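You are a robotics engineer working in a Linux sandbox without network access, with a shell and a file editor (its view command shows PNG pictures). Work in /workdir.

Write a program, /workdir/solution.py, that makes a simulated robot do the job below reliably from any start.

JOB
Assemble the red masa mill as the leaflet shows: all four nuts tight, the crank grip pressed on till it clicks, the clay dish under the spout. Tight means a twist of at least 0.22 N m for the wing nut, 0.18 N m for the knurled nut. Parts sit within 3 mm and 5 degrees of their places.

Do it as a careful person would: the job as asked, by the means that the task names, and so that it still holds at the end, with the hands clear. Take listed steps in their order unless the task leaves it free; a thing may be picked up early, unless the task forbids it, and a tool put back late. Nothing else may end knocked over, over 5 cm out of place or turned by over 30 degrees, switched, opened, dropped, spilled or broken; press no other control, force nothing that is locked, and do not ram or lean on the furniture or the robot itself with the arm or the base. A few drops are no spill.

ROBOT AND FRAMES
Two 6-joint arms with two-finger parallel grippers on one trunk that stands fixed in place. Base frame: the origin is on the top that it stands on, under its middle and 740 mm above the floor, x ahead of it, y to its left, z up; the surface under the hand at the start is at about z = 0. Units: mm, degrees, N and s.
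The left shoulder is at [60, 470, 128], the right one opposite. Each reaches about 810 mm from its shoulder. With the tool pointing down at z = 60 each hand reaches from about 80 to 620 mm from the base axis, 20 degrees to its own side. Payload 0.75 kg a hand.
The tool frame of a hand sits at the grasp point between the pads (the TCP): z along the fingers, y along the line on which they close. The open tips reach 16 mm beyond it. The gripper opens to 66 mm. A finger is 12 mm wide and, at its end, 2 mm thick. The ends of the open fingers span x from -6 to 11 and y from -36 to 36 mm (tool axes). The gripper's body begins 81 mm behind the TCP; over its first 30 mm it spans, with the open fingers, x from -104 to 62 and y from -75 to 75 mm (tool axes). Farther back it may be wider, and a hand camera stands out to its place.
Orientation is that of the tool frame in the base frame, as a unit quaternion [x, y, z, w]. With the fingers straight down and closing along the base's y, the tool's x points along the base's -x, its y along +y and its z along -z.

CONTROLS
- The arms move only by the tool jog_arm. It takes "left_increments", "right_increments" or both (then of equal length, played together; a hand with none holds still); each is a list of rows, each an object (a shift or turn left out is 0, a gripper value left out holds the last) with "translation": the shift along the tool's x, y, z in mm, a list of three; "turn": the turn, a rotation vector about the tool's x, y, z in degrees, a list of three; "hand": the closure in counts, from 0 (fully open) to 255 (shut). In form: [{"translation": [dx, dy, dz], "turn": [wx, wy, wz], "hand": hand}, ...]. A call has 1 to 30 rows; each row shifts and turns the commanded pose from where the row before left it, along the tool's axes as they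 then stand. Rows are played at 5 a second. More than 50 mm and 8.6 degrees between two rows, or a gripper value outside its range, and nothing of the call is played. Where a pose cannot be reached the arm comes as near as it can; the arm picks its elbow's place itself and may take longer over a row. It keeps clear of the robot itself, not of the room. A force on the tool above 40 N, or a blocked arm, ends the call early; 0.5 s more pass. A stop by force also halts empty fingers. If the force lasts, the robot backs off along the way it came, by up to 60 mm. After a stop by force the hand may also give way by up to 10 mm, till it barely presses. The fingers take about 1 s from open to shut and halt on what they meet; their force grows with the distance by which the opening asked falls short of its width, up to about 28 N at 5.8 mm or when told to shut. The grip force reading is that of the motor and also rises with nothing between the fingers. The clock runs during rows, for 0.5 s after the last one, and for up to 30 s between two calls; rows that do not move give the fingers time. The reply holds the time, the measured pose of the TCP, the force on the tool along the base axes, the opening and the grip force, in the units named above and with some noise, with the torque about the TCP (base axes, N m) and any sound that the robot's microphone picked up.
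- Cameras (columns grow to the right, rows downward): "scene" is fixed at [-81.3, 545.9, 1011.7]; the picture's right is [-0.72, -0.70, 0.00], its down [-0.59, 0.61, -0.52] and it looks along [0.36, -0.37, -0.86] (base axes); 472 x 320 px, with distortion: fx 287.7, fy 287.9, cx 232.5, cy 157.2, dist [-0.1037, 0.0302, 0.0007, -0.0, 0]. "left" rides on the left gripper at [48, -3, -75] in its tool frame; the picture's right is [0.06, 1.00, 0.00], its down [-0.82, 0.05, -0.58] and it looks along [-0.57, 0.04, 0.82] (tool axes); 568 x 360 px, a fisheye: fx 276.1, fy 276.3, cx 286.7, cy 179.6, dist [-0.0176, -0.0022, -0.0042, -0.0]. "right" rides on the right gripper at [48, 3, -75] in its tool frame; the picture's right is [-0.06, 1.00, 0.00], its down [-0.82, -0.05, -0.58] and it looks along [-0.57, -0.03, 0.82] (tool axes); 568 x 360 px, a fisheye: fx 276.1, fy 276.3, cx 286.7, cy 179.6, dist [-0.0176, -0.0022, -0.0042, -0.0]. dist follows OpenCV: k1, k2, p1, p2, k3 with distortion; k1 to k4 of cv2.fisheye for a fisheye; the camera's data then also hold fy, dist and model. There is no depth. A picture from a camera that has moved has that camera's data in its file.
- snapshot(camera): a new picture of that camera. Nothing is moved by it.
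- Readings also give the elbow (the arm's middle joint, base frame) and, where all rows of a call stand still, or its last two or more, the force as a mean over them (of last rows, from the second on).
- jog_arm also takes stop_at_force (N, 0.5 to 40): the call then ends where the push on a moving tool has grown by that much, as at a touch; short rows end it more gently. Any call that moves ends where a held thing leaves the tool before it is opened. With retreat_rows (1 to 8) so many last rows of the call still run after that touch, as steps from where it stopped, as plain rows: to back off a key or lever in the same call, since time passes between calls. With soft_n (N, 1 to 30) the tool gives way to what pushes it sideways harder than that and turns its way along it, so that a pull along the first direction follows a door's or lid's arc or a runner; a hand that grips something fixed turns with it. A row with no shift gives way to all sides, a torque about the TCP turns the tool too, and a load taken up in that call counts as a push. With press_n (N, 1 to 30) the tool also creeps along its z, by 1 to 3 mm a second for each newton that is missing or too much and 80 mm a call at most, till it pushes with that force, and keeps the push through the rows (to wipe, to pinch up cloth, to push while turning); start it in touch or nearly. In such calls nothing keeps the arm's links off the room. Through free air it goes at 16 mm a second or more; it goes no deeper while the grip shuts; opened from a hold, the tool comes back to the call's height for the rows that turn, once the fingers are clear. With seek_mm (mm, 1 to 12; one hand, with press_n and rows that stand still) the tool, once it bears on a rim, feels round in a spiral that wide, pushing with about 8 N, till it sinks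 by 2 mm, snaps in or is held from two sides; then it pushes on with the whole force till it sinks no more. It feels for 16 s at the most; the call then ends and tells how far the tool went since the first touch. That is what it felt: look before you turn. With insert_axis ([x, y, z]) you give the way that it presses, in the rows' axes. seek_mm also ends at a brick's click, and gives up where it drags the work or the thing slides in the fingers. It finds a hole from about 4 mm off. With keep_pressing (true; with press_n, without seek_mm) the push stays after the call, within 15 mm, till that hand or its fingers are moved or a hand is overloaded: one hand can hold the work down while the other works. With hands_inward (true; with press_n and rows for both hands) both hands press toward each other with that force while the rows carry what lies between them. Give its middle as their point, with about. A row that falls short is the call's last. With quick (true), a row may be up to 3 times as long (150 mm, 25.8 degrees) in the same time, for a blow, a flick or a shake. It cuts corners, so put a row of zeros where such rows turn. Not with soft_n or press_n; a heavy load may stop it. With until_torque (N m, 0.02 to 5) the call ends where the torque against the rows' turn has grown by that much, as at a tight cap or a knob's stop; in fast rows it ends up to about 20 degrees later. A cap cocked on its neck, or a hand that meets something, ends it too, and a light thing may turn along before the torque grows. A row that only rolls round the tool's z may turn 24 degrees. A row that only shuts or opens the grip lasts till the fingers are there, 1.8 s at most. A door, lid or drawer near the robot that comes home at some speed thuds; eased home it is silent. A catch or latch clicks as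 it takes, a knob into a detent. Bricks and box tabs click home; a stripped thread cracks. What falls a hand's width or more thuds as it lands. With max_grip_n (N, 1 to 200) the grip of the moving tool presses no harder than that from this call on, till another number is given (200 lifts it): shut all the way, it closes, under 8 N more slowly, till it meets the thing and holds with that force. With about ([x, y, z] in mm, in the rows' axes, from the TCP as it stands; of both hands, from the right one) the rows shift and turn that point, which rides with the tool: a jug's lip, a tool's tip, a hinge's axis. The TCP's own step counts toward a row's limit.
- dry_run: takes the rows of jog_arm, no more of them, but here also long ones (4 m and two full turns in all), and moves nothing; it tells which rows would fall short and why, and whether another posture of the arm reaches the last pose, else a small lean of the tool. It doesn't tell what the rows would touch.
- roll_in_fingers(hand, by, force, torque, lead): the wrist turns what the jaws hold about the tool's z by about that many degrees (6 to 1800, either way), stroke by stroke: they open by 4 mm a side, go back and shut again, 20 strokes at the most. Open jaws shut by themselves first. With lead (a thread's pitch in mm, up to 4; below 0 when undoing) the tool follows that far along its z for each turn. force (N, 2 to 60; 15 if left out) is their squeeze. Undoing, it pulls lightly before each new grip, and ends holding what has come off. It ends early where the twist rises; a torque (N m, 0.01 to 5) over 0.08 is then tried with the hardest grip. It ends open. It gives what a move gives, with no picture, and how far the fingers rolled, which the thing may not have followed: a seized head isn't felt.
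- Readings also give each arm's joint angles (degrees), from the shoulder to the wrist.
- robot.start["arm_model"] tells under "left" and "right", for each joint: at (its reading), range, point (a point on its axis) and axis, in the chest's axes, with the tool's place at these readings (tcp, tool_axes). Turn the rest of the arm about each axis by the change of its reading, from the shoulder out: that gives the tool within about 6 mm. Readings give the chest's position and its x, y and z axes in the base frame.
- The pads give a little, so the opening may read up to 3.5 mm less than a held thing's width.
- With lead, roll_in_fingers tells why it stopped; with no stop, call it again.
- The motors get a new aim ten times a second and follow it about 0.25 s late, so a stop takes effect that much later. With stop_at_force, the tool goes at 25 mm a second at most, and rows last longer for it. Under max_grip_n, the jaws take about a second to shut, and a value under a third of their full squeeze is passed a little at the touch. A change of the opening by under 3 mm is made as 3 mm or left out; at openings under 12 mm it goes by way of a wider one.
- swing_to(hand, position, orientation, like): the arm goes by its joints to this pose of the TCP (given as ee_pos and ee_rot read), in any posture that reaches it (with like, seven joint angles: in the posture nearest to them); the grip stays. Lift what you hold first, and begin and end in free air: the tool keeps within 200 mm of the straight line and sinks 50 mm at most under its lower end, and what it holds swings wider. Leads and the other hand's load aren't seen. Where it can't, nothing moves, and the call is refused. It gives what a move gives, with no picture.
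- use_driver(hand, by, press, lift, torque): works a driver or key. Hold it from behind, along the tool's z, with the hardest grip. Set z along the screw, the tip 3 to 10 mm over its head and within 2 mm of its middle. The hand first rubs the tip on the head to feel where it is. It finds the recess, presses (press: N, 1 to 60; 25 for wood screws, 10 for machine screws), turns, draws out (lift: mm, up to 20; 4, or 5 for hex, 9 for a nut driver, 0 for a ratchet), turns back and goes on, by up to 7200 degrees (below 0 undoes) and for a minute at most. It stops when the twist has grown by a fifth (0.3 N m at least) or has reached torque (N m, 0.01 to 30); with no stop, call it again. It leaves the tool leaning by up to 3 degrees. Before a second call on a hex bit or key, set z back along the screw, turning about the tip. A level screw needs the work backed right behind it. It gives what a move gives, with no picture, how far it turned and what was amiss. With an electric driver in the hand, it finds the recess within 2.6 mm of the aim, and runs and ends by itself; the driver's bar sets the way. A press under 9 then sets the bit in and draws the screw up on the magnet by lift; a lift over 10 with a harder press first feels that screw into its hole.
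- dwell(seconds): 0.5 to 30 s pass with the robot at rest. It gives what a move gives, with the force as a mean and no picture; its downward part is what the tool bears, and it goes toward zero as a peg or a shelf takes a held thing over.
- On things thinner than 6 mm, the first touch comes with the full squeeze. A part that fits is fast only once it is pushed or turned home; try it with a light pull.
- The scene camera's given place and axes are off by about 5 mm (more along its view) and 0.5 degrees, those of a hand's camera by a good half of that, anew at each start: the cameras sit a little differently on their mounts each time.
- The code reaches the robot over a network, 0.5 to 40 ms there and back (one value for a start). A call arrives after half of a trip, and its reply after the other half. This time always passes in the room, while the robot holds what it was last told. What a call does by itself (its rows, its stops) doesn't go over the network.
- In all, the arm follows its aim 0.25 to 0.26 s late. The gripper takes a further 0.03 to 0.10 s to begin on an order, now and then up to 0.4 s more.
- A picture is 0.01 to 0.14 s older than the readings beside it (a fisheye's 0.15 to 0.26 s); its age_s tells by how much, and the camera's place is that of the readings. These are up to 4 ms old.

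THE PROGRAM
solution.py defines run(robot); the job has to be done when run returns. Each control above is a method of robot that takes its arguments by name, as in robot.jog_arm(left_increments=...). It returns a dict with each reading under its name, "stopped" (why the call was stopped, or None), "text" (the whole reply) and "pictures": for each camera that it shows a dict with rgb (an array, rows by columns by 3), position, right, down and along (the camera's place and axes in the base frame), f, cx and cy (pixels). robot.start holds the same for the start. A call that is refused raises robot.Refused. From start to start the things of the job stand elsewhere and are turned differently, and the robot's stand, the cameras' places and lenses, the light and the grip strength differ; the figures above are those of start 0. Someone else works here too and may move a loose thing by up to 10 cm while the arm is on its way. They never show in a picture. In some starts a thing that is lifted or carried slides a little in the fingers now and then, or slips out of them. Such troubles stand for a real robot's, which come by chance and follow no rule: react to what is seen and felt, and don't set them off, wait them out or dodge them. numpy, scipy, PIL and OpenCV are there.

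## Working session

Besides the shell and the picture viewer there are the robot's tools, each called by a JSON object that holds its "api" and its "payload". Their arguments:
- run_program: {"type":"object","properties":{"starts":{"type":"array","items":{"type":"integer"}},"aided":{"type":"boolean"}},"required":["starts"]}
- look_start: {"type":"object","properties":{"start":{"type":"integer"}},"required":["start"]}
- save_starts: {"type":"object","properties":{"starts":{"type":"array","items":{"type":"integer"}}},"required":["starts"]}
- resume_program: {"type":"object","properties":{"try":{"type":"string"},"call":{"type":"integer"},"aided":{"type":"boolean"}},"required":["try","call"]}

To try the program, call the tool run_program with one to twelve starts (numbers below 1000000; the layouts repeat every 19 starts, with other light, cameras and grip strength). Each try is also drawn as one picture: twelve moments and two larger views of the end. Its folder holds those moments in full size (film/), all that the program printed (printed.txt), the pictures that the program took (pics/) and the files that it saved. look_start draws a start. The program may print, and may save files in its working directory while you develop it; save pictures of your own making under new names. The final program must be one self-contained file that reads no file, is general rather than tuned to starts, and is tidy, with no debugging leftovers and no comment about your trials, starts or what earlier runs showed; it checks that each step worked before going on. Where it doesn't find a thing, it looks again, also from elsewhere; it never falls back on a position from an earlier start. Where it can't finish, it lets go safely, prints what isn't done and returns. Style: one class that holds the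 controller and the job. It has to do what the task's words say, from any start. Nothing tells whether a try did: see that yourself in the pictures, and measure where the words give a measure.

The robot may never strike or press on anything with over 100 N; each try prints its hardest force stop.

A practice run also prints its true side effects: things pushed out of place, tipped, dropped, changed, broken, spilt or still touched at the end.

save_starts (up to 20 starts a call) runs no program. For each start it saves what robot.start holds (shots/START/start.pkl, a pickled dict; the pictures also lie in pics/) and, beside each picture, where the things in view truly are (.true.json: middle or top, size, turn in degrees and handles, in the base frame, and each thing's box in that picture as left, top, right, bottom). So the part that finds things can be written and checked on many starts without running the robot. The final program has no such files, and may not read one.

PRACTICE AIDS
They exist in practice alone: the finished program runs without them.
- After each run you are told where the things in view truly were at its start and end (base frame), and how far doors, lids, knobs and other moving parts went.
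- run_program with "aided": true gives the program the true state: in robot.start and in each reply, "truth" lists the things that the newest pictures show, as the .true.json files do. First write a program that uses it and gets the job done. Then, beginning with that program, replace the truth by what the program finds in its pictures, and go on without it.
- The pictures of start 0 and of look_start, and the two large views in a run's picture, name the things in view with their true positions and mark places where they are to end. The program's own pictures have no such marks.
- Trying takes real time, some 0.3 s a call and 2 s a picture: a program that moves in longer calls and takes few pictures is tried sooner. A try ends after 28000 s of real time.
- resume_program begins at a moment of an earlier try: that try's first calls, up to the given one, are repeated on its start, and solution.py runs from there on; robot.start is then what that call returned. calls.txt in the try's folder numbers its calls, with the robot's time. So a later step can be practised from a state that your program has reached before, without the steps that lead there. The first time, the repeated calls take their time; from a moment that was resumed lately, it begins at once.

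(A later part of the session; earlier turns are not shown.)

```bash
cd /workdir; wc -l src/*.py; ls tools
```

```text
   126 src/a_math.py
   111 src/b_shape.py
   232 src/c_view.py
   178 src/d_arm.py
   211 src/e_parts.py
    83 src/f_plan.py
  1131 src/g_job.py
  2072 total
__pycache__
an6.py
an6b.py
an6c.py
an6d.py
an6e.py
an7.py
base.py
cal6.py
cal6b.py
ck.py
crop.py
d1.py
d2.py
d3.py
d4.py
d5.py
d6.py
d7.py
dev.py
devjob.py
ed.py
eng.py
exp.py
f1.py
f2.py
f3.py
f4.py
f5.py
f5sum.py
f6.py
fake.py
fit2.py
fit_finger.py
fit_mill.py
fit_parts.py
geo.py
init_mill.py
j1.py
j2.py
k1.py
m1.py
mont.py
mv.py
o.sh
p1.py
p1sum.py
p2.py
sag.py
up.py
w1.py
w2.py
```

```bash
cd /workdir; sed -n 1,420p src/g_job.py
```

```text
# ----------------------------------------------------------------------------------------------
# The controller and the job.
# ----------------------------------------------------------------------------------------------

ROOMY = 16.0      # mm kept clear around a hand that travels
TALLEST = 200.0   # nothing on the table is higher; the hands stay above it till they have seen the table
FAR = 40.0        # gaps wider than this count alike
WALLS = 720, 672  # x of the wall ahead and y of the one to the left
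LEAFLET = 535, 110     # the leaflet leans in the corner beyond this
TABLE = (40, -420), (700, 660)     # the part of the table that the hands can reach
ON_TABLE = spread(3, 3, 1.5, 0.4, 0.4, 4)   # the doubt about a part that was just found,
IN_HAND = spread(1.5, 1.5, 1.5, 2, 2, 3)    # about one that was just taken,
SEATED = spread(0.5, 0.5, 0.7, 0.3, 0.3, 2)   # and about one that was just fitted


class Trouble(Exception):
    """A step did not go as it should."""


@dataclasses.dataclass
class Way:
    """How an arm takes a thing from its start to its seat or, if not final, to a better spot on the table."""

    cost: float
    arm: Arm = None
    thing: Thing = None
    grip: Grip = None
    start: np.ndarray = None
    goal: np.ndarray = None
    approach: np.ndarray = None     # where it comes from, as a shift from the goal
    drop: float = 0                 # how far over the goal it is let go
    final: bool = True

    def __lt__(self, other):
        return self.cost < other.cost


def span(a, b):
    """Roughly how far a hand's parts move between two poses."""
    return max(np.linalg.norm(a[:3, 3] - b[:3, 3]), 4.5 * np.linalg.norm(rotation_vector(inverse(a) @ b)) / DEG)


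def fixture_gaps(points):
    """How far points are from the robot's pole, the walls and the leaflet."""
    x, y, z = points.T
    leaflet = np.max([0.9 * (LEAFLET[0] - x) + 0.44 * z, LEAFLET[1] - y, z - 275], axis=0)
    return np.min([np.hypot(x + 10, y) - 45, WALLS[0] - x, WALLS[1] - y, leaflet], axis=0)


def closure(width):
    return int(round(255 * (1 - np.clip(width / OPEN, 0, 1))))


class MillAssembler:
    def __init__(self, robot):
        self.robot, self.reply = robot, robot.start
        self.left, self.right = self.arms = [Arm(side, robot.start) for side in ('left', 'right')]
        self.things = make_things()
        self.named = {thing.name: thing for thing in self.things}
        self.mill = self.named['mill']
        self.belief = Belief([(arm, name) for arm in self.arms for name in ('offsets', 'mount', 'bias')]
                             + [(thing, 'place') for thing in self.things])
        self.floor, self.heard, self.draw = TALLEST, '', np.random.default_rng(0)

    def other(self, arm):
        return self.right if arm is self.left else self.left

    # Moving ------------------------------------------------------------------------------------

    def order(self, control, **arguments):
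        self.reply = getattr(self.robot, control)(**arguments)
        self.heard += str(self.reply.get('heard', ''))
        for arm in self.arms:
            arm.read(self.reply)
        return self.reply

    def take_over(self, arm, aim=None):
        """Sets the arm's command, by default to where the arm stands, so that later rows start from a known pose."""
        aim = arm.joints + arm.lags(arm.joints)[0] if aim is None else aim
        tool = arm.forward(aim)
        self.order('swing_to', hand=arm.side, position=tool[:3, 3].tolist(),
                   orientation=Rotation.from_matrix(tool[:3, :3]).as_quat().tolist(), like=np.insert(aim, 2, 0).tolist())
        arm.aim = aim

    @staticmethod
    def rows(arm, aims):
        """The rows that lead the command through these joint aims."""
        rows, tools = [], [arm.forward(aim) for aim in [arm.aim, *aims]]
        for a, b in zip(tools, tools[1:]):
            count = int(span(a, b) // 38) + 1
            for i in range(count):
                step = to_twist(inverse(between(a, b, i / count)) @ between(a, b, (i + 1) / count))
                rows.append({'translation': step[:3].tolist(), 'turn': (step[3:] / DEG).tolist()})
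        return rows

    def play(self, arm, aims, width=None, rest=0, **options):
        rows = self.rows(arm, aims) + [{'translation': [0, 0, 0]} for _ in range(rest)]
        if width is not None:
            rows[0]['hand'] = closure(width)
        arm.aim = aims[-1] if len(aims) else arm.aim
        for first in range(0, len(rows), 30):
            reply = self.order('jog_arm', **{arm.side + '_increments': rows[first:first + 30]}, **options)
            if reply['stopped'] or 'out of reach' in reply['text']:
                self.take_over(arm)
                raise Trouble(f"the {arm.side} arm stopped: {reply['stopped'] or 'out of reach'}")

    def glide(self, arm, way, pace, rest=0, lead=None, led=1):
        """Follows joint waypoints at a pace in mm a row, leading each joint by its friction and sag.

        With a lead the tool is taken to be in touch, so that falling short teaches nothing about the sag.
        Joints whose entry in led is 0 are not led by their friction."""
        way = np.array([arm.joints, *way])
        tools = [arm.forward(joints) for joints in way]
        lengths = np.array([span(a, b) + 1e-3 for a, b in zip(tools, tools[1:])])
        middles = np.cumsum(lengths) - lengths / 2
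        limits = np.r_[np.broadcast_to(pace, len(lengths)), 5, 5]
        paces = np.sqrt((limits ** 2 + 16 * abs(middles[:, None] - np.r_[middles, 0, lengths.sum()])).min(1))
        clock = np.r_[0, np.cumsum(lengths / paces)]
        times = np.linspace(0, clock[-1], int(np.ceil(clock[-1])) + 1)
        samples = np.transpose([np.interp(times, clock, column) for column in way.T])
        extra = np.zeros(6) if lead is None else lead
        sag, play = arm.lags(arm.joints)
        side, aims = np.clip((arm.aim - arm.joints - sag) / play, -1, 1), []
        for before, joints in zip(samples, samples[1:]):
            side, (sag, play) = np.clip(side + (joints - before) / 0.06, -1, 1), arm.lags(joints)
            aims.append(joints + sag + side * play * led + extra)
        self.play(arm, aims, rest=rest)
        if lead is None:
            arm.sag = arm.sag + 0.25 * np.clip(way[-1] - arm.joints, -1, 1) * (abs(side) == 1)

    @staticmethod
    def line(arm, start, end):
        """Joint waypoints along a straight line; None where some of it is out of reach."""
        count = int(span(start, end) // 8) + 1
        way = [arm.joints_for(between(start, end, (i + 1) / count), 0) for i in range(count)]
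        return None if any(joints is None for joints in way) else way

    def slide(self, arm, tool, pace=10, **options):
        way = self.line(arm, arm.tool(), tool)
        if way is None:
            raise Trouble(f'the {arm.side} arm cannot reach along its way')
        self.glide(arm, way, pace, **options)

    def set_fingers(self, arm, width):
        self.play(arm, [], width, rest=1)

    # Keeping clear -----------------------------------------------------------------------------

    def obstacles(self, arm, without=(), more=()):
        clouds = [carry(thing.where(), thing.fine) for thing in self.things
                  if thing.place is not None and thing.holder is not arm and thing not in without]
        clouds += [] if self.other(arm) in without else [self.other(arm).cloud(self.other(arm).joints)]
        return cKDTree(np.vstack([*clouds, *more]), balanced_tree=False, compact_nodes=False)

    @staticmethod
    def room(obstacles, points, limit=FAR):
        return np.minimum(obstacles.query(points, distance_upper_bound=limit)[0], fixture_gaps(points)).clip(max=limit)

    def hand_gap(self, arm, obstacles, joints, width, step=4, limit=FAR):
        """The room around the hand and arm. Fingertips need less of it than the rest."""
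        cloud = hand_cloud(round(width), step)
        points = carry(arm.tool(joints), cloud)
        gaps = np.minimum(self.room(obstacles, points, limit), points[:, 2] - self.floor)
        gaps += np.clip(cloud[:, 2] / 2, 0, 6) * (gaps > 1.8)
        return min(gaps.min(), self.room(obstacles, arm.links(joints)[:24], limit + 35).min() - 35)

    def load_gap(self, arm, obstacles, joints):
        if arm.load is None:
            return FAR
        points = carry(arm.tool(joints) @ arm.load.place, arm.load.coarse)
        return min(self.room(obstacles, points).min(), points[:, 2].min())

    def gaps(self, arm, obstacles, joints, width):
        return np.array([self.hand_gap(arm, obstacles, joints, width, limit=ROOMY + 3), self.load_gap(arm, obstacles, joints)])

    def leg(self, arm, obstacles, joints, width, way):
        """Waypoints along a straight line, each with its room, until there is enough room or the line is blocked."""
        start, widest, steps = arm.tool(joints), self.gaps(arm, obstacles, joints, width), []
        for distance in range(6, 260, 6):
            joints = arm.joints_for(shifted(start, way * distance), 0)
            if joints is None:
                break
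            gaps = self.gaps(arm, obstacles, joints, width)
            if (gaps < np.where(widest > 4, 2.2, np.minimum(widest - 2, 0))).any():
                break
            steps.append((joints, gaps.min()))
            widest[0] = max(widest[0], gaps[0] - 1)
            if gaps.min() >= ROOMY:
                break
        return steps

    def way_out(self, arm, obstacles, joints, width):
        """Waypoints from a tight place to where there is room to travel; None if there is no such way."""
        first, start = self.gaps(arm, obstacles, joints, width), arm.tool(joints)
        if first.min() >= ROOMY:
            return []
        back, home = -start[:3, 2], unit((arm.shoulder - start[:3, 3]) * (1, 1, 0))
        corners = [[]] if first.min() > 6 else []
        for way in [UP] if first[1] < 6 else [UP, back] if arm.load else [back, UP]:
            steps = self.leg(arm, obstacles, joints, width, way)
            if steps and steps[-1][1] >= ROOMY:
                return [step[0] for step in steps]
            corners = [steps[:end] for end in range(len(steps), 0, -3) if steps[end - 1][1] > 6][:3] + corners
        ways = UP + home, home, *(UP / 2 + direction(heading(home) + turn) for turn in (70, -70, 140, -140))
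        for steps, way in itertools.product(corners or [[]], ways):
            steps = steps + self.leg(arm, obstacles, steps[-1][0] if steps else joints, width, unit(way))
            if steps and steps[-1][1] >= ROOMY:
                return [step[0] for step in steps]
        return None

    def crossing(self, arm, obstacles, start, end, width):
        """Waypoints and their room on the straight way between two postures; None if it is not clear."""
        count = int(max(span(arm.forward(start), arm.forward(end)), 6 * abs(end - start).max()) // 15) + 1
        way, gaps = np.linspace(start, end, count + 1)[1:], []
        for joints in way:
            gaps.append(min(self.hand_gap(arm, obstacles, joints, width, 8), self.load_gap(arm, obstacles, joints)))
            if gaps[-1] < ROOMY - 3 or joints[4] < 8:
                return None
        return list(zip(way, gaps))

    def route(self, arm, obstacles, start, end, width):
        """A clear way between two roomy postures: straight, else the shortest over raised, drawn-in or shaken ones."""
        stops = [start, end]
        crossing = functools.lru_cache(None)(lambda i, j: self.crossing(arm, obstacles, stops[i], stops[j], width))
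        if crossing(0, 1):
            return crossing(0, 1)
        for shake, share, up, inward in itertools.product((0, 15), (0, 0.5, 1), (10, 40, 80, 140, 210), (0, 70, 150)):
            joints = start + share * (end - start) + self.draw.normal(0, shake, 6) * (1, 0, 0, 1, 1, 1)
            wrist = arm.links(joints)[0] - arm.shoulder
            moved = wrist + UP * up - inward * unit(wrist * (1, 1, 0))
            joints = arm.joints_for(shifted(arm.tool(joints), moved * min(1, 580 / np.linalg.norm(moved)) - wrist))
            if joints is not None and self.crossing(arm, obstacles, joints, joints, width):
                stops.append(joints)
        lengths = (abs(np.array(stops)[:, None] - stops) * (3, 3, 2, 1, 1, 1)).max(2) + 10
        while (after := dijkstra(lengths, indices=1, return_predecessors=True)[1])[0] >= 0:
            legs = [(0, after[0])]
            while crossing(*legs[-1]):
                if legs[-1][1] == 1:
                    return [point for leg in legs for point in crossing(*leg)]
                legs.append((legs[-1][1], after[legs[-1][1]]))
            lengths[legs[-1]] = lengths[legs[-1][::-1]] = np.inf
        return None

    def leave(self, arm):
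        """Takes a hand out of a tight place."""
        out = self.way_out(arm, self.obstacles(arm), arm.joints, arm.width)
        if out is None:
            raise Trouble(f'the {arm.side} hand finds no way out')
        if out:
            self.glide(arm, out, 12)

    def travel(self, arm, tool, width=None, rest=1):
        """Takes the tool to a pose anywhere, clear of everything that is known."""
        if width is not None and abs(width - arm.width) > 3:
            self.leave(arm)
            self.set_fingers(arm, width)
        obstacles, goal = self.obstacles(arm), arm.joints_for(tool, 0)
        if goal is None or self.hand_gap(arm, obstacles, goal, arm.width) < 1.5:
            raise Trouble(f'the {arm.side} arm cannot reach its goal')
        out, back = (self.way_out(arm, obstacles, joints, arm.width) for joints in (arm.joints, goal))
        middle = None
        if out is not None and back is not None:
            middle = self.route(arm, obstacles, ([arm.joints] + out)[-1], ([goal] + back)[-1], arm.width)
        if middle is None:
            raise Trouble(f'the {arm.side} arm finds no clear way')
        way = out + [joints for joints, _ in middle] + ([goal] + back)[-2::-1]
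        self.glide(arm, way, [12] * len(out) + [np.clip(gap, 12, 34) for _, gap in middle] + [12] * len(back), rest)
        arm.bias = np.eye(4)
        self.belief.reset((arm, 'bias'), spread(0.6, 0.6, 0.6, 0.15, 0.15, 0.15))

    # Seeing ------------------------------------------------------------------------------------

    def snapshot(self, arm):
        """A picture with the arm, joints and opening that it was taken with."""
        picture = self.robot.snapshot(camera=arm.side)['pictures'][arm.side]
        arm.joints = arm.matched(arm.joints, 0.5, camera_pose(picture) @ inverse(arm.given_mount), 0.02)
        return picture, arm, arm.joints, arm.width

    @staticmethod
    def view(snapshot):
        picture, arm, joints, width = snapshot
        view = View(picture, arm, joints)
        for polygon in finger_covers(width):
            view.cover(carry(inverse(arm.mount), polygon))
        return view

    @staticmethod
    def arm_terms(arm, joints, frame, sign):
        """How the arm's errors move its tool, as a twist in this frame."""
        return [((arm, 'offsets'), sign * adjoint(inverse(frame)) @ arm.twists(joints + arm.offsets)),
                ((arm, 'bias'), sign * adjoint(inverse(frame) @ arm.tool(joints)))]

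    def dependence(self, view, thing):
        """How all the unknowns move a thing as this view shows it."""
        arm, place = view.arm, thing.where()
        terms = [((thing, 'place'), np.eye(6)), ((arm, 'mount'), -adjoint(inverse(place) @ view.eye()))]
        terms += self.arm_terms(arm, view.joints, place, -1)
        if thing.holder:
            terms += self.arm_terms(thing.holder, thing.holder.joints, place, 1)
        return self.belief.dependence(terms)

    def hiders(self, view, thing):
        """The shapes, in the camera's frame, that may stand before a thing."""
        eye, into, other = view.eye()[:3, 3], inverse(view.eye()), self.other(view.arm)
        way = thing.where()[:3, 3] - eye
        hiders = [(hand_shape(round(other.width)), into @ other.tool())]
        for near in self.things:
            if near is not thing and near.place is not None:
                off = near.where()[:3, 3] - eye
                if np.linalg.norm(off - way * np.clip(off @ way / (way @ way), 0, 1)) < near.size + thing.size:
                    hiders.append((near.shape, into @ near.where()))
        return hiders

    def locate(self, view, thing, least=0.35):
        """Looks for a thing where it is believed to be, and improves all beliefs if it is seen there."""
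        expected, dependence = inverse(view.eye()) @ thing.where(), self.dependence(view, thing)
        fit = view.fit(thing.shape, expected, self.belief.doubt(dependence), self.hiders(view, thing))
        if fit is None or fit.support < least or self.belief.surprise(dependence, *fit.evidence(expected)) > 5:
            return None
        self.belief.update(dependence, *fit.evidence(expected))
        return fit

    def look(self, arms, things):
        """Takes a picture with each hand and returns the things that were seen."""
        views = [self.view(self.snapshot(arm)) for arm in arms]
        return {thing for thing in things for view in views if self.locate(view, thing)}

    def believe(self, thing, place, doubt, holder=None):
        if thing.holder:
            thing.holder.load = None
        thing.place, thing.holder = place, holder
        if holder:
            holder.load = thing
        self.belief.reset((thing, 'place'), doubt)

    @staticmethod
    def viewpoint(arm, target, distance, azimuth, lean, roll=0):
        """The tool pose whose camera has the target at this distance, ahead of the fingertips."""
        sight = unit((-0.3, 0, 0.95))
        axes = tool_axes(azimuth, lean) @ rotation(sight * roll * DEG)
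        return pose(target - axes @ (arm.mount[:3, 3] + sight * distance), axes)

    def bearing(self, arm, point):
        return heading(point - arm.shoulder)

    def park(self, arm):
        home = pose(arm.shoulder * (1, 1, 0) + 260 * direction(-15 * np.sign(arm.shoulder[1])) + UP * 290,
                    tool_axes(-15 * np.sign(arm.shoulder[1]), 20))
        if span(arm.tool(), home) > 30:
            self.travel(arm, home, rest=0)

    # Searching ---------------------------------------------------------------------------------

    @staticmethod
    def nearest(views, point, count):
        """The views that show a point from closest by."""
        showing = [view for view in views if view.shows(carry(inverse(view.eye()), [point]))[0]]
        return sorted(showing, key=lambda view: np.linalg.norm(view.eye()[:3, 3] - point))[:count]

    def support(self, views, thing):
        """How well the nearest views bear out that a thing is about where it is believed to be."""
        doubt = seen_from(thing.place, spread(1.5, 1.5, 0.3, 0.1, 0.1, 6 if on_its_side(thing.place) else 2))
        fits = [view.fit(thing.shape, inverse(view.eye()) @ thing.place, doubt, self.hiders(view, thing), 2)
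                for view in self.nearest(views, thing.place[:3, 3] + UP * 15, 3)]
        return np.mean([fit.support for fit in fits if fit] or [0])

    def put(self, thing, place):
        """Takes a thing to stand here, with whatever still rides on it, and returns them all."""
        self.believe(thing, place, ON_TABLE if place is None else seen_from(place, ON_TABLE))
        riders = [rider for rider in self.things if rider.stand and rider.stand[0] == thing.name]
        for rider in riders:
            self.believe(rider, None if place is None else place @ rider.stand[1], ON_TABLE)
        return [thing] + riders

    def search(self, snapshots, things, low, high):
        """Seeks things on a patch of the table, the most telling first, and returns those not found."""
        views = [self.view(snapshot) for snapshot in snapshots]
        for view, thing in itertools.product(views, self.things):
            if thing is self.mill or thing.seated:
                view.blot(carry(inverse(view.eye()) @ thing.place, thing.fine))
        plan = Plan(views, low, high)
        plan.free[(plan.places > np.add(LEAFLET, 12)).all(2)] = 0
        for thing in things:
            self.put(thing, None)
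        for thing in self.things:
            if thing.place is not None and not thing.holder:
                points = carry(thing.place, thing.fine)
                plan.strike(points[points[:, 2] < 45])
        for thing in sorted(things, key=lambda thing: TELLING.index(thing.name)):
            rated = [(score + np.mean([self.support(views, each) for each in self.put(thing, place)]), place)
                     for rest in (thing.poses if thing.way else thing.poses[:1]) for score, place in plan.candidates(thing, rest, 4)]
            rating, place = max(rated, key=lambda entry: entry[0])
            for each in self.put(thing, place if rating > 1.05 else None):
                if each.place is not None:
                    for view in self.nearest(views, place[:3, 3] + UP * 15, 3):
                        self.locate(view, each)
                    plan.strike(carry(each.place, each.fine))
        return [thing for thing in things if thing.place is None]

    # Calibrating -------------------------------------------------------------------------------

    def learn_mount(self, snapshot):
        """The fingers show in their own camera's picture and tell how it sits on the hand."""
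        picture, arm, joints, width = snapshot
        dependence, expected = self.belief.dependence([((arm, 'mount'), -adjoint(arm.mount))]), inverse(arm.mount)
        fit = View(picture, arm, joints).fit(finger_edges(width), expected, self.belief.doubt(dependence))
        if fit and fit.support > 0.6:
            self.belief.update(dependence, *fit.evidence(expected))

    def doubt_arms(self, share):
        for arm in self.arms:
            self.belief.reset((arm, 'offsets'), np.diag(share * np.array([1.3, 0.5, 0.5, 3, 3, 3])) ** 2)
            self.belief.reset((arm, 'mount'), share ** 2 * spread(2.5, 2.5, 4, 0.3, 0.3, 0.3))

    def learn_from_mill(self, snapshot):
        arm = snapshot[1]
        self.belief.reset((arm, 'bias'), spread(0.3, 0.3, 0.3, 0.08, 0.08, 0.08))
        fit = self.locate(self.view(snapshot), self.mill, 0.45)
```

```bash
cd /workdir; sed -n 420,790p src/g_job.py
```

```text
        fit = self.locate(self.view(snapshot), self.mill, 0.45)
        arm.bias = np.eye(4)
        return fit

    def photograph(self, arm, target, distance, turn=0, leans=(-10, 5, 20, 35), roll=0):
        """A snapshot of the target from the nearest viewpoint like this that has room; None if none has."""
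        obstacles = self.obstacles(arm)
        for farther, lean in itertools.product((0, 30, 60, 100, 140), leans):
            tool = self.viewpoint(arm, target, distance + farther, self.bearing(arm, target) + turn, lean, roll)
            joints = arm.joints_for(tool, 6)
            if joints is not None and self.hand_gap(arm, obstacles, joints, OPEN, 8) > ROOMY + 4:
                self.travel(arm, tool, OPEN, rest=2)
                return self.snapshot(arm)
        return None

    def survey(self):
        """Pictures of the whole table, from above."""
        targets = {self.right: [(220, -60), (370, -90), (540, -160), (350, -290), (190, -270)],
                   self.left: [(440, 520), (260, 470), (440, 300), (250, 260), (230, 70), (380, 110)]}
        snapshots = []
        for arm in (self.right, self.left):
            self.park(self.other(arm))
            snapshots += [self.photograph(arm, np.array([*target, 0.0]), 310) for target in targets[arm]]
        return [snapshot for snapshot in snapshots if snapshot]

    def find_mill(self, snapshots):
        """The mill is the largest red patch."""
        patches = []
        for snapshot in snapshots:
            red, green, blue = np.moveaxis(cv2.blur(np.asarray(snapshot[0]['rgb'], np.float32), (3, 3)) + 8, 2, 0)
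            mask = (red > 1.4 * green) & (red > 1.3 * blue) & (green < 1.3 * blue)
            _, _, stats, middles = cv2.connectedComponentsWithStats(mask.astype(np.uint8))
            patches += [(area, middle, snapshot) for area, middle in zip(stats[1:, 4], middles[1:])]
        for _, middle, snapshot in sorted(patches, key=lambda patch: -patch[0])[:4]:
            view, fits = self.view(snapshot), []
            spot = view.spot(middle, 65)
            for yaw in (0, 12, -12):
                self.believe(self.mill, upright(*spot[:2], 0, yaw), spread(15, 15, 0.01, 0.01, 0.01, 4))
                doubt = self.belief.doubt(self.dependence(view, self.mill))
                fit = view.fit(self.mill.shape, inverse(view.eye()) @ self.mill.place, doubt, keep=10)
                fits += [fit] if fit else []
            best = max(fits, key=lambda fit: fit.support, default=None)
            if best and best.support > 0.45:
                place = view.eye() @ best.place
                self.believe(self.mill, upright(*place[:2, 3], 0, yaw_of(place)), spread(20, 20, 0.01, 0.01, 0.01, 4))
                self.belief.update(self.dependence(view, self.mill), *best.evidence(inverse(view.eye()) @ self.mill.place))
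                return
        raise Trouble('the mill is not in sight')

    def calibrate(self, snapshots):
        """Finds each arm's joint and camera errors from pictures of the mill, which is bolted down."""
        looks = {self.left: [(260, 35, 25, 40), (260, -20, 30, -45), (250, 10, 0, 85), (250, 10, 5, -80), (280, 15, 42, 0),
                             (230, 20, 0, 0)],
                 self.right: [(340, 0, 35, 0), (320, -25, 40, 35), (320, 20, 40, -40), (330, 0, 35, 80), (330, 0, 35, -80),
                              (400, -5, 45, 0)]}
        for arm in self.arms:
            self.park(self.other(arm))
            for distance, turn, lean, roll in looks[arm]:
                snapshot = self.photograph(arm, carry(self.mill.place, (0, 0, 80)), distance, turn, (lean, lean + 8), roll)
                if snapshot:
                    snapshots.append(snapshot)
                    self.learn_from_mill(snapshot)
        for share in (0.5, 0.3):
            self.doubt_arms(share)
            self.belief.reset((self.mill, 'place'), spread(3, 3, 0.01, 0.01, 0.01, 0.5))
            for arm in self.arms:
                for snapshot in [snapshot for snapshot in snapshots if snapshot[1] is arm][:3]:
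                    self.learn_mount(snapshot)
            seen = [snapshot[1] for snapshot in snapshots if self.learn_from_mill(snapshot)]
        if min(seen.count(arm) for arm in self.arms) < 4:
            raise Trouble('the mill does not show clearly enough')
        self.doubt_arms(0)
        self.belief.reset((self.mill, 'place'), np.zeros((6, 6)))

    def get_ready(self):
        for arm in self.arms:
            self.take_over(arm)
        self.doubt_arms(1)
        snapshots = self.survey()
        for arm in self.arms:
            self.learn_mount(next(snapshot for snapshot in snapshots if snapshot[1] is arm))
        self.find_mill(snapshots)
        self.calibrate(snapshots)
        self.search(snapshots, [thing for thing in self.things if thing.name in TELLING], *TABLE)
        self.floor = 0

    # Choosing grips ----------------------------------------------------------------------------

    def strain(self, arm, obstacles, tool, width):
        """What speaks against a tool pose: little room and awkward joints. Infinite where it cannot be."""
        joints = arm.joints_for(tool, 4)
        gap = 0 if joints is None else self.hand_gap(arm, obstacles, joints, width, 3, 12)
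        if gap < 2.5:
            return np.inf
        return 250 / gap ** 2 - 1.7 + (joints[3] / 70) ** 2 + (joints[5] / 130) ** 4 + (37 / joints[2]) ** 4 + (22 / joints[4]) ** 4

    def approach(self, obstacles, thing, place, final):
        """The shift that frees a thing from a place: up, over all that is beside it and through it, or out from under the spout."""
        if final and thing.name == 'dish':
            return self.mill.place[:3, :3] @ (-62, 0, ROOMY + 3)
        points = np.vstack([carry(place, thing.fine), place[:3, 3]])
        beside = cKDTree(points[:, :2]).query(obstacles.data[:, :2], distance_upper_bound=12)[0] < 12
        return UP * (max(obstacles.data[beside & (obstacles.data[:, 2] < 260), 2].max(initial=0) - place[2, 3], 0) + ROOMY)

    def landing(self, arm, obstacles, tool, width, approach, drop):
        """The strain of setting a thing down, and how far above its goal it has to be let go."""
        if arm.joints_for(shifted(tool, approach)) is None:
            return np.inf, 0
        worst, best = 0, (np.inf, 0)
        for distance in np.r_[np.arange(0, drop + 1, 4), np.arange(drop + 6, np.linalg.norm(approach), 8)][::-1]:
            worst = max(worst, self.strain(arm, obstacles, shifted(tool, distance * unit(approach)), width + 7))
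            if worst == np.inf:
                break
            best = min(best, (worst + distance / 4, distance)) if distance <= drop else best
        return best

    def choose(self, arm, thing, start, goals, final=True):
        """The best way for an arm to take a thing from its start to one of the goals."""
        obstacles, best, landings = self.obstacles(arm, [thing, self.other(arm)]), Way(np.inf), {}
        approach, lift = self.approach(obstacles, thing, goals[0], final), self.approach(obstacles, thing, start, False) + 12 * UP
        takes = [(grip.cost + self.strain(arm, obstacles, start @ grip.tool, grip.width + 12), grip) for grip in thing.grips]
        for cost, grip in sorted(takes, key=lambda take: take[0]):
            if cost >= best.cost:
                break
            if (arm.joints_for(shifted(start @ grip.tool, lift), 4) is None
                    or self.way_out(arm, obstacles, arm.joints_for(start @ grip.tool), grip.width + 12) is None):
                continue
            for goal in goals:
                key = np.round(goal @ grip.tool + 1e-4, 2).tobytes()
                if key not in landings:
                    landings[key] = self.landing(arm, obstacles, goal @ grip.tool, grip.width, approach, thing.drop * final)
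                if cost + landings[key][0] < best.cost:
                    best = Way(cost + landings[key][0], arm, thing, grip, start, goal, approach, landings[key][1], final)
        return best

    def seat_of(self, thing, height=0):
        """Where a part belongs, or a place straight over that."""
        return self.named[thing.onto].place @ thing.seat @ upright(0, 0, height, thing.turn)

    @staticmethod
    def lying(thing):
        """Where a thing lies, taken as resting squarely on its support; a round one as not turned about its axis."""
        rest = min(thing.poses, key=lambda rest: abs(tilt_of(rest) - tilt_of(thing.place)))
        yaw = heading(thing.place[:3, 2]) + 90 if on_its_side(rest) else yaw_of(thing.place) * bool(thing.period)
        return upright(*thing.place[:2, 3], thing.stand[1][2, 3] if thing.stand else thing.rest, yaw) @ rest

    def squared(self, thing):
        """The same at the height at which it was seen, which makes up for the arm's own error."""
        return pose(thing.place[:3, 3], self.lying(thing)[:3, :3])

    def restaging(self, arm, thing, goals):
        """The best way for an arm to put a thing on a free spot from which the left hand can take it to a goal, if it has any.

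        A thing that stands on its head is only laid on its side."""
        obstacles, start, spots, best = self.obstacles(arm, [thing, self.other(arm)]), self.lying(thing), [], Way(np.inf)
        takes = [grip for grip in thing.grips if self.strain(arm, obstacles, start @ grip.tool, grip.width + 12) < 30]
        overturned = start[2, 2] < -0.7
        rest, period = (thing.poses[-2], 360) if overturned else (thing.poses[0], thing.period)
        for x, y, yaw in itertools.product(range(200, 330, 20), range(-160, 340, 20), range(0, period or 1, 30)):
            spot = upright(x, y, 0, yaw) @ rest
            room = self.room(obstacles, carry(spot, thing.coarse), 50).min() if takes else 0
            if room > 12:
                costs = [next((grip.cost for grip in grips if hand.joints_for(spot @ grip.tool, 5) is not None), np.inf)
                         for hand, grips in ((arm, takes if period else thing.grips), (self.left, thing.grips))]
                spots.append((sum(costs) - room / 10 + np.hypot(x - 250, y) / 100, spot))
        for _, spot in sorted(spots, key=lambda spot: spot[0])[:60:3]:
            onward = self.choose(self.left, thing, spot, goals) if goals else Way(0)
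            if onward.cost < best.cost:
                way = self.choose(arm, thing, start, [spun(spot, turn) for turn in ((0,) if thing.period else ROUND)], False)
                best = min(best, dataclasses.replace(way, cost=way.cost + onward.cost + 3))
                if best.cost < 12 + onward.drop / 4 + min(grip.cost for grip in takes):
                    break
        return best

    def clearing(self, thing):
        """The best way to take a loose neighbour away from a part that the fingers cannot get at."""
        surface = cKDTree(carry(thing.place, thing.fine))
        gaps = {near: surface.query(carry(near.place, near.fine))[0].min() for near in self.things[2:]
                if near is not thing and near.place is not None and not near.seated and not near.stand}
        for near, arm in itertools.product(sorted(gaps, key=gaps.get), self.arms):
            if gaps[near] < 40 and (way := self.restaging(arm, near, [])).arm:
                return way
        raise Trouble(f'no hand can bring the {thing.name} to its place')

    def plan(self, thing):
        """The best way to bring a part to its seat: by either hand, or by way of a better spot on the table."""
        thing.turn = 0
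        goals, best = [spun(self.seat_of(thing, thing.perch), turn) for turn in thing.turns], Way(np.inf)
        if thing.name == 'crank':
            goals = [min(goals, key=lambda goal: abs(yaw_of(inverse(self.mill.place @ CRANK_PLACE) @ goal)))]
        for arm, handicap in zip(self.arms, (0, 3)):
            if best.cost > 8 + best.drop / 4 and tilt_of(thing.place) < 30:
                way = self.choose(arm, thing, self.lying(thing), goals)
                best = min(best, dataclasses.replace(way, cost=way.cost + handicap))
        for arm in self.arms:
            if best.final and best.cost > 12 + best.drop / 4 and thing.name != 'spindle':
                best = min(best, self.restaging(arm, thing, goals))
        if best.arm is None:
            return self.clearing(thing)
        thing.turn = yaw_of(inverse(self.seat_of(thing)) @ best.goal) * best.final
        return best

    # Taking ------------------------------------------------------------------------------------

    def steer(self, arm, point, target, within, tries=6):
        """Corrects with few joints until this point of the tool is close to a target."""
        for _ in range(tries):
            at = carry(arm.tool(), point)
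            if np.linalg.norm((target - at) * (1, 1, 0.5)) < within:
                break
            turns = np.linalg.pinv(arm.levers(arm.joints, at).T * (1, 1, 0.3, 0, 1, 0)) @ (target - at)
            self.glide(arm, [arm.joints + turns * (1, 1, 0.3, 0, 1, 0)], 3, rest=1)

    def settle(self, arm, tool, point, within=0.5, tries=6):
        """Moves to a pose, with most care for this point of the tool."""
        if span(arm.tool(), tool) > 3:
            self.slide(arm, tool, 6, rest=1)
        self.steer(arm, point, carry(tool, point), within, tries)

    def orient(self, view, thing, fit, turns, beyond=0):
        """Turns the belief about a thing to where its edges beyond a radius match the picture best."""
        scores, hiders, doubt = {}, self.hiders(view, thing), spread(0.2, 0.2, 0.2, 0.05, 0.05, 0.05)
        for turn in turns:
            place = spun(fit.place, turn)
            points, tangents = view.visible(thing.shape, place, hiders)
            far = np.hypot(*points.T[:2]) >= beyond
            if far.sum() >= 12:
                scores[turn] = view.refine(points[far], tangents[far], place, place, doubt, (3, 2.5)).support
        best = max(scores, key=lambda turn: sum(score * np.exp(-(turn - at) ** 2 / 2) for at, score in scores.items()), default=0)
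        thing.place = spun(thing.place, yaw_of(inverse(thing.where()) @ view.eye() @ spun(fit.place, best)))

    def sight(self, arm, thing):
        """A close look at a thing on the table; True if it is about where it was believed to be."""
        view = self.view(self.snapshot(arm))
        self.put(thing, self.squared(thing))
        fit = self.locate(view, thing)
        if fit and thing.name in ('grinding plate', 'worm') and not on_its_side(thing.place):
            self.orient(view, thing, fit, range(-45, 45, 3))
            self.put(thing, thing.place)
            self.locate(view, thing)
        return bool(fit)

    def hover(self, arm, tool, width):
        """A pose on the way in to a tool pose, from which the camera sees what the fingers will meet."""
        obstacles = self.obstacles(arm)
        out = self.way_out(arm, obstacles, arm.joints_for(tool, 0), width)
        if not out:
            raise Trouble(f'the {arm.side} hand finds no way in')
        last = arm.tool(out[-1])
        farther = shifted(tool, 42 * unit(last[:3, 3] - tool[:3, 3]))
        joints = arm.joints_for(farther)
        return farther if len(out) < 7 and joints is not None and self.hand_gap(arm, obstacles, joints, width) > ROOMY else last

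    def close_in(self, arm, tool, width):
        """From the hover over a thing: goes in and shuts the fingers on it."""
        self.settle(arm, shifted(tool, 14 * unit(arm.tool()[:3, 3] - tool[:3, 3])), PINCH[:3, 3], 1.5)
        self.settle(arm, tool, PINCH[:3, 3], 0.9, 14)
        self.set_fingers(arm, 0)
        if not -5 < arm.width - width < 4 or arm.width < 0.5:
            raise Trouble(f'the {arm.side} fingers closed to {arm.width} mm, not to {width} mm')

    def grasp(self, thing, way):
        """Takes hold of a thing, lifts it a little and looks how it is held."""
        arm, tool = way.arm, self.squared(thing) @ way.grip.tool
        self.close_in(arm, tool, way.grip.width)
        off = inverse(arm.tool()) @ tool
        self.believe(thing, pose(off[:3, 3] * (1, 0, 1), off[:3, :3]) @ inverse(way.grip.tool), IN_HAND, arm)
        thing.stand, thing.rest = None, 0
        self.slide(arm, raised(arm.tool(), 24), 6, rest=2)
        if not self.look([arm], [thing]):
            raise Trouble(f'the {thing.name} does not show in the hand')

    def let_go(self, arm, thing, place, doubt):
        self.set_fingers(arm, min(arm.width + 8, OPEN))
        self.believe(thing, place, doubt)

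    def set_down(self, arm, thing, spot):
        self.travel(arm, raised(spot, 24) @ inverse(thing.place))
        self.look([arm], [thing])
        self.slide(arm, raised(spot, -1) @ inverse(thing.place), 5, rest=1, lead=np.zeros(6))
        self.let_go(arm, thing, spot, seen_from(spot, ON_TABLE))
        thing.rest = carry(spot, thing.fine)[:, 2].min()
        self.leave(arm)

    def find(self, arm, thing):
        """Looks again for a thing that is not where it was: first around there, then all over the table."""
        sought = self.named[thing.stand[0]] if thing.stand else thing
        if thing.place is not None:
            spot = thing.where()[:3, 3] * (1, 1, 0)
            snapshots = [self.photograph(arm, spot, 290, turn) for turn in (-20, 20)]
            if not self.search([snapshot for snapshot in snapshots if snapshot], [sought], spot[:2] - 180, spot[:2] + 180):
                return
        if self.search(self.survey(), [sought], *TABLE):
            raise Trouble(f'the {thing.name} is nowhere to be seen')

    def take(self, way):
        """Goes for a thing, which ends in the hand unless it has been moved."""
        arm, thing, width = way.arm, way.thing, way.grip.width + 12
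        thing.way = way
        self.park(self.other(arm))
        self.travel(arm, self.hover(arm, way.start @ way.grip.tool, width), width, rest=2)
        if not self.sight(arm, thing):
            self.find(arm, thing)
        elif span(way.start, self.lying(thing)) < 35:
            self.grasp(thing, way)

    def fetch(self, thing):
        """Gets a part into the hand that will fit it. A grip that came to nothing before is taken less readily."""
        if thing.way and not thing.holder:
            thing.grips = [grip._replace(cost=grip.cost + 2 * (span(grip.tool, thing.way.grip.tool) < 100)) for grip in thing.grips]
        for _ in range(10):
            for arm in self.arms:
                if arm.load and not arm.load.way.final:
                    self.set_down(arm, arm.load, arm.load.way.goal)
            if thing.holder:
                return thing.holder
            if thing.place is None:
                self.find(self.left, thing)
            self.take(self.plan(thing))
        raise Trouble(f'the {thing.name} does not stay where it is seen')

    # Fitting -----------------------------------------------------------------------------------

    def offset(self, thing):
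        """A part's place as seen from its seat."""
        return inverse(self.seat_of(thing)) @ thing.where()

    def watch(self, arm, thing):
        """Sends the free hand to where its camera sees a held part from the side as it goes to its seat."""
        holder, lookouts = thing.holder, []
        places = [self.seat_of(thing, height) for height in (0, *thing.gates)]
        tools = [place @ inverse(thing.place) for place in places]
        postures = [holder.joints_for(tool, 0) for tool in tools]
        obstacles = self.obstacles(arm, more=[holder.cloud(joints) for joints in postures if joints is not None])
        target = np.mean([carry(place, thing.coarse.mean(0)) for place in places], axis=0)
        target = (target + carry(self.mill.place, (0, 0, 150))) / 2
        for distance, turn, lean in itertools.product((230, 260, 290, 340, 400), (0, 20, -20, 40, -40), (45, 35, 25)):
            tool = self.viewpoint(arm, target, distance, self.bearing(arm, target) + turn, lean)
            joints = arm.joints_for(tool, 6)
            if joints is not None and self.hand_gap(arm, obstacles, joints, OPEN, 8) > ROOMY + 8:
                eye = carry(inverse(tools[-1]) @ tool, arm.mount[:3, 3])
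                hidden = hand_shape(round(holder.width)).hides(carry(thing.place, thing.coarse), eye).mean()
                lookouts.append((4 * hidden + distance / 100 + abs(turn) / 50 - lean / 40, tool))
        if not lookouts:
            raise Trouble(f'the {arm.side} hand has no room to watch from')
        self.travel(arm, min(lookouts, key=lambda lookout: lookout[0])[1], OPEN)

    def check_hold(self, arm, thing):
        """Looks with both hands at the mill and at the held part, which may have shifted in the fingers."""
        views = [self.view(self.snapshot(each)) for each in (arm, self.other(arm))]
        self.belief.loosen((arm, 'bias'), spread(0.3, 0.3, 0.3, 0.05, 0.05, 0.05))
        if thing.onto != 'mill':
            self.belief.loosen((self.named[thing.onto], 'place'), spread(0.1, 0.1, 0.1, 0.15, 0.15, 1))
        for known, view in itertools.product(dict.fromkeys([self.mill, self.named[thing.onto]]), views):
            self.locate(view, known)
        for shift in (0.3, 3):
            self.belief.loosen((thing, 'place'), shift ** 2 * spread(1, 1, 1, 1.7, 1.7, 1.7))
            near, far = (self.locate(view, thing) for view in views)
            if far and thing.name == 'upper plate':
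                self.orient(views[1], thing, far, np.arange(-6, 6.1, 0.5), beyond=75)
            if near or far:
                return
        raise Trouble(f'the {thing.name} does not show in the hand')

    def carrying(self, thing, height, aside=(0, 0, 0)):
        """The tool pose that holds a part at a height over its seat, shifted aside (mm) and turned (degrees)."""
        return self.seat_of(thing, height) @ upright(*aside[:2], 0, aside[2]) @ inverse(thing.place)

    def hold_over(self, arm, thing, height, within=0.5, aside=(0, 0, 0)):
        self.settle(arm, self.carrying(thing, height, aside), thing.place[:3, 3], within)
```

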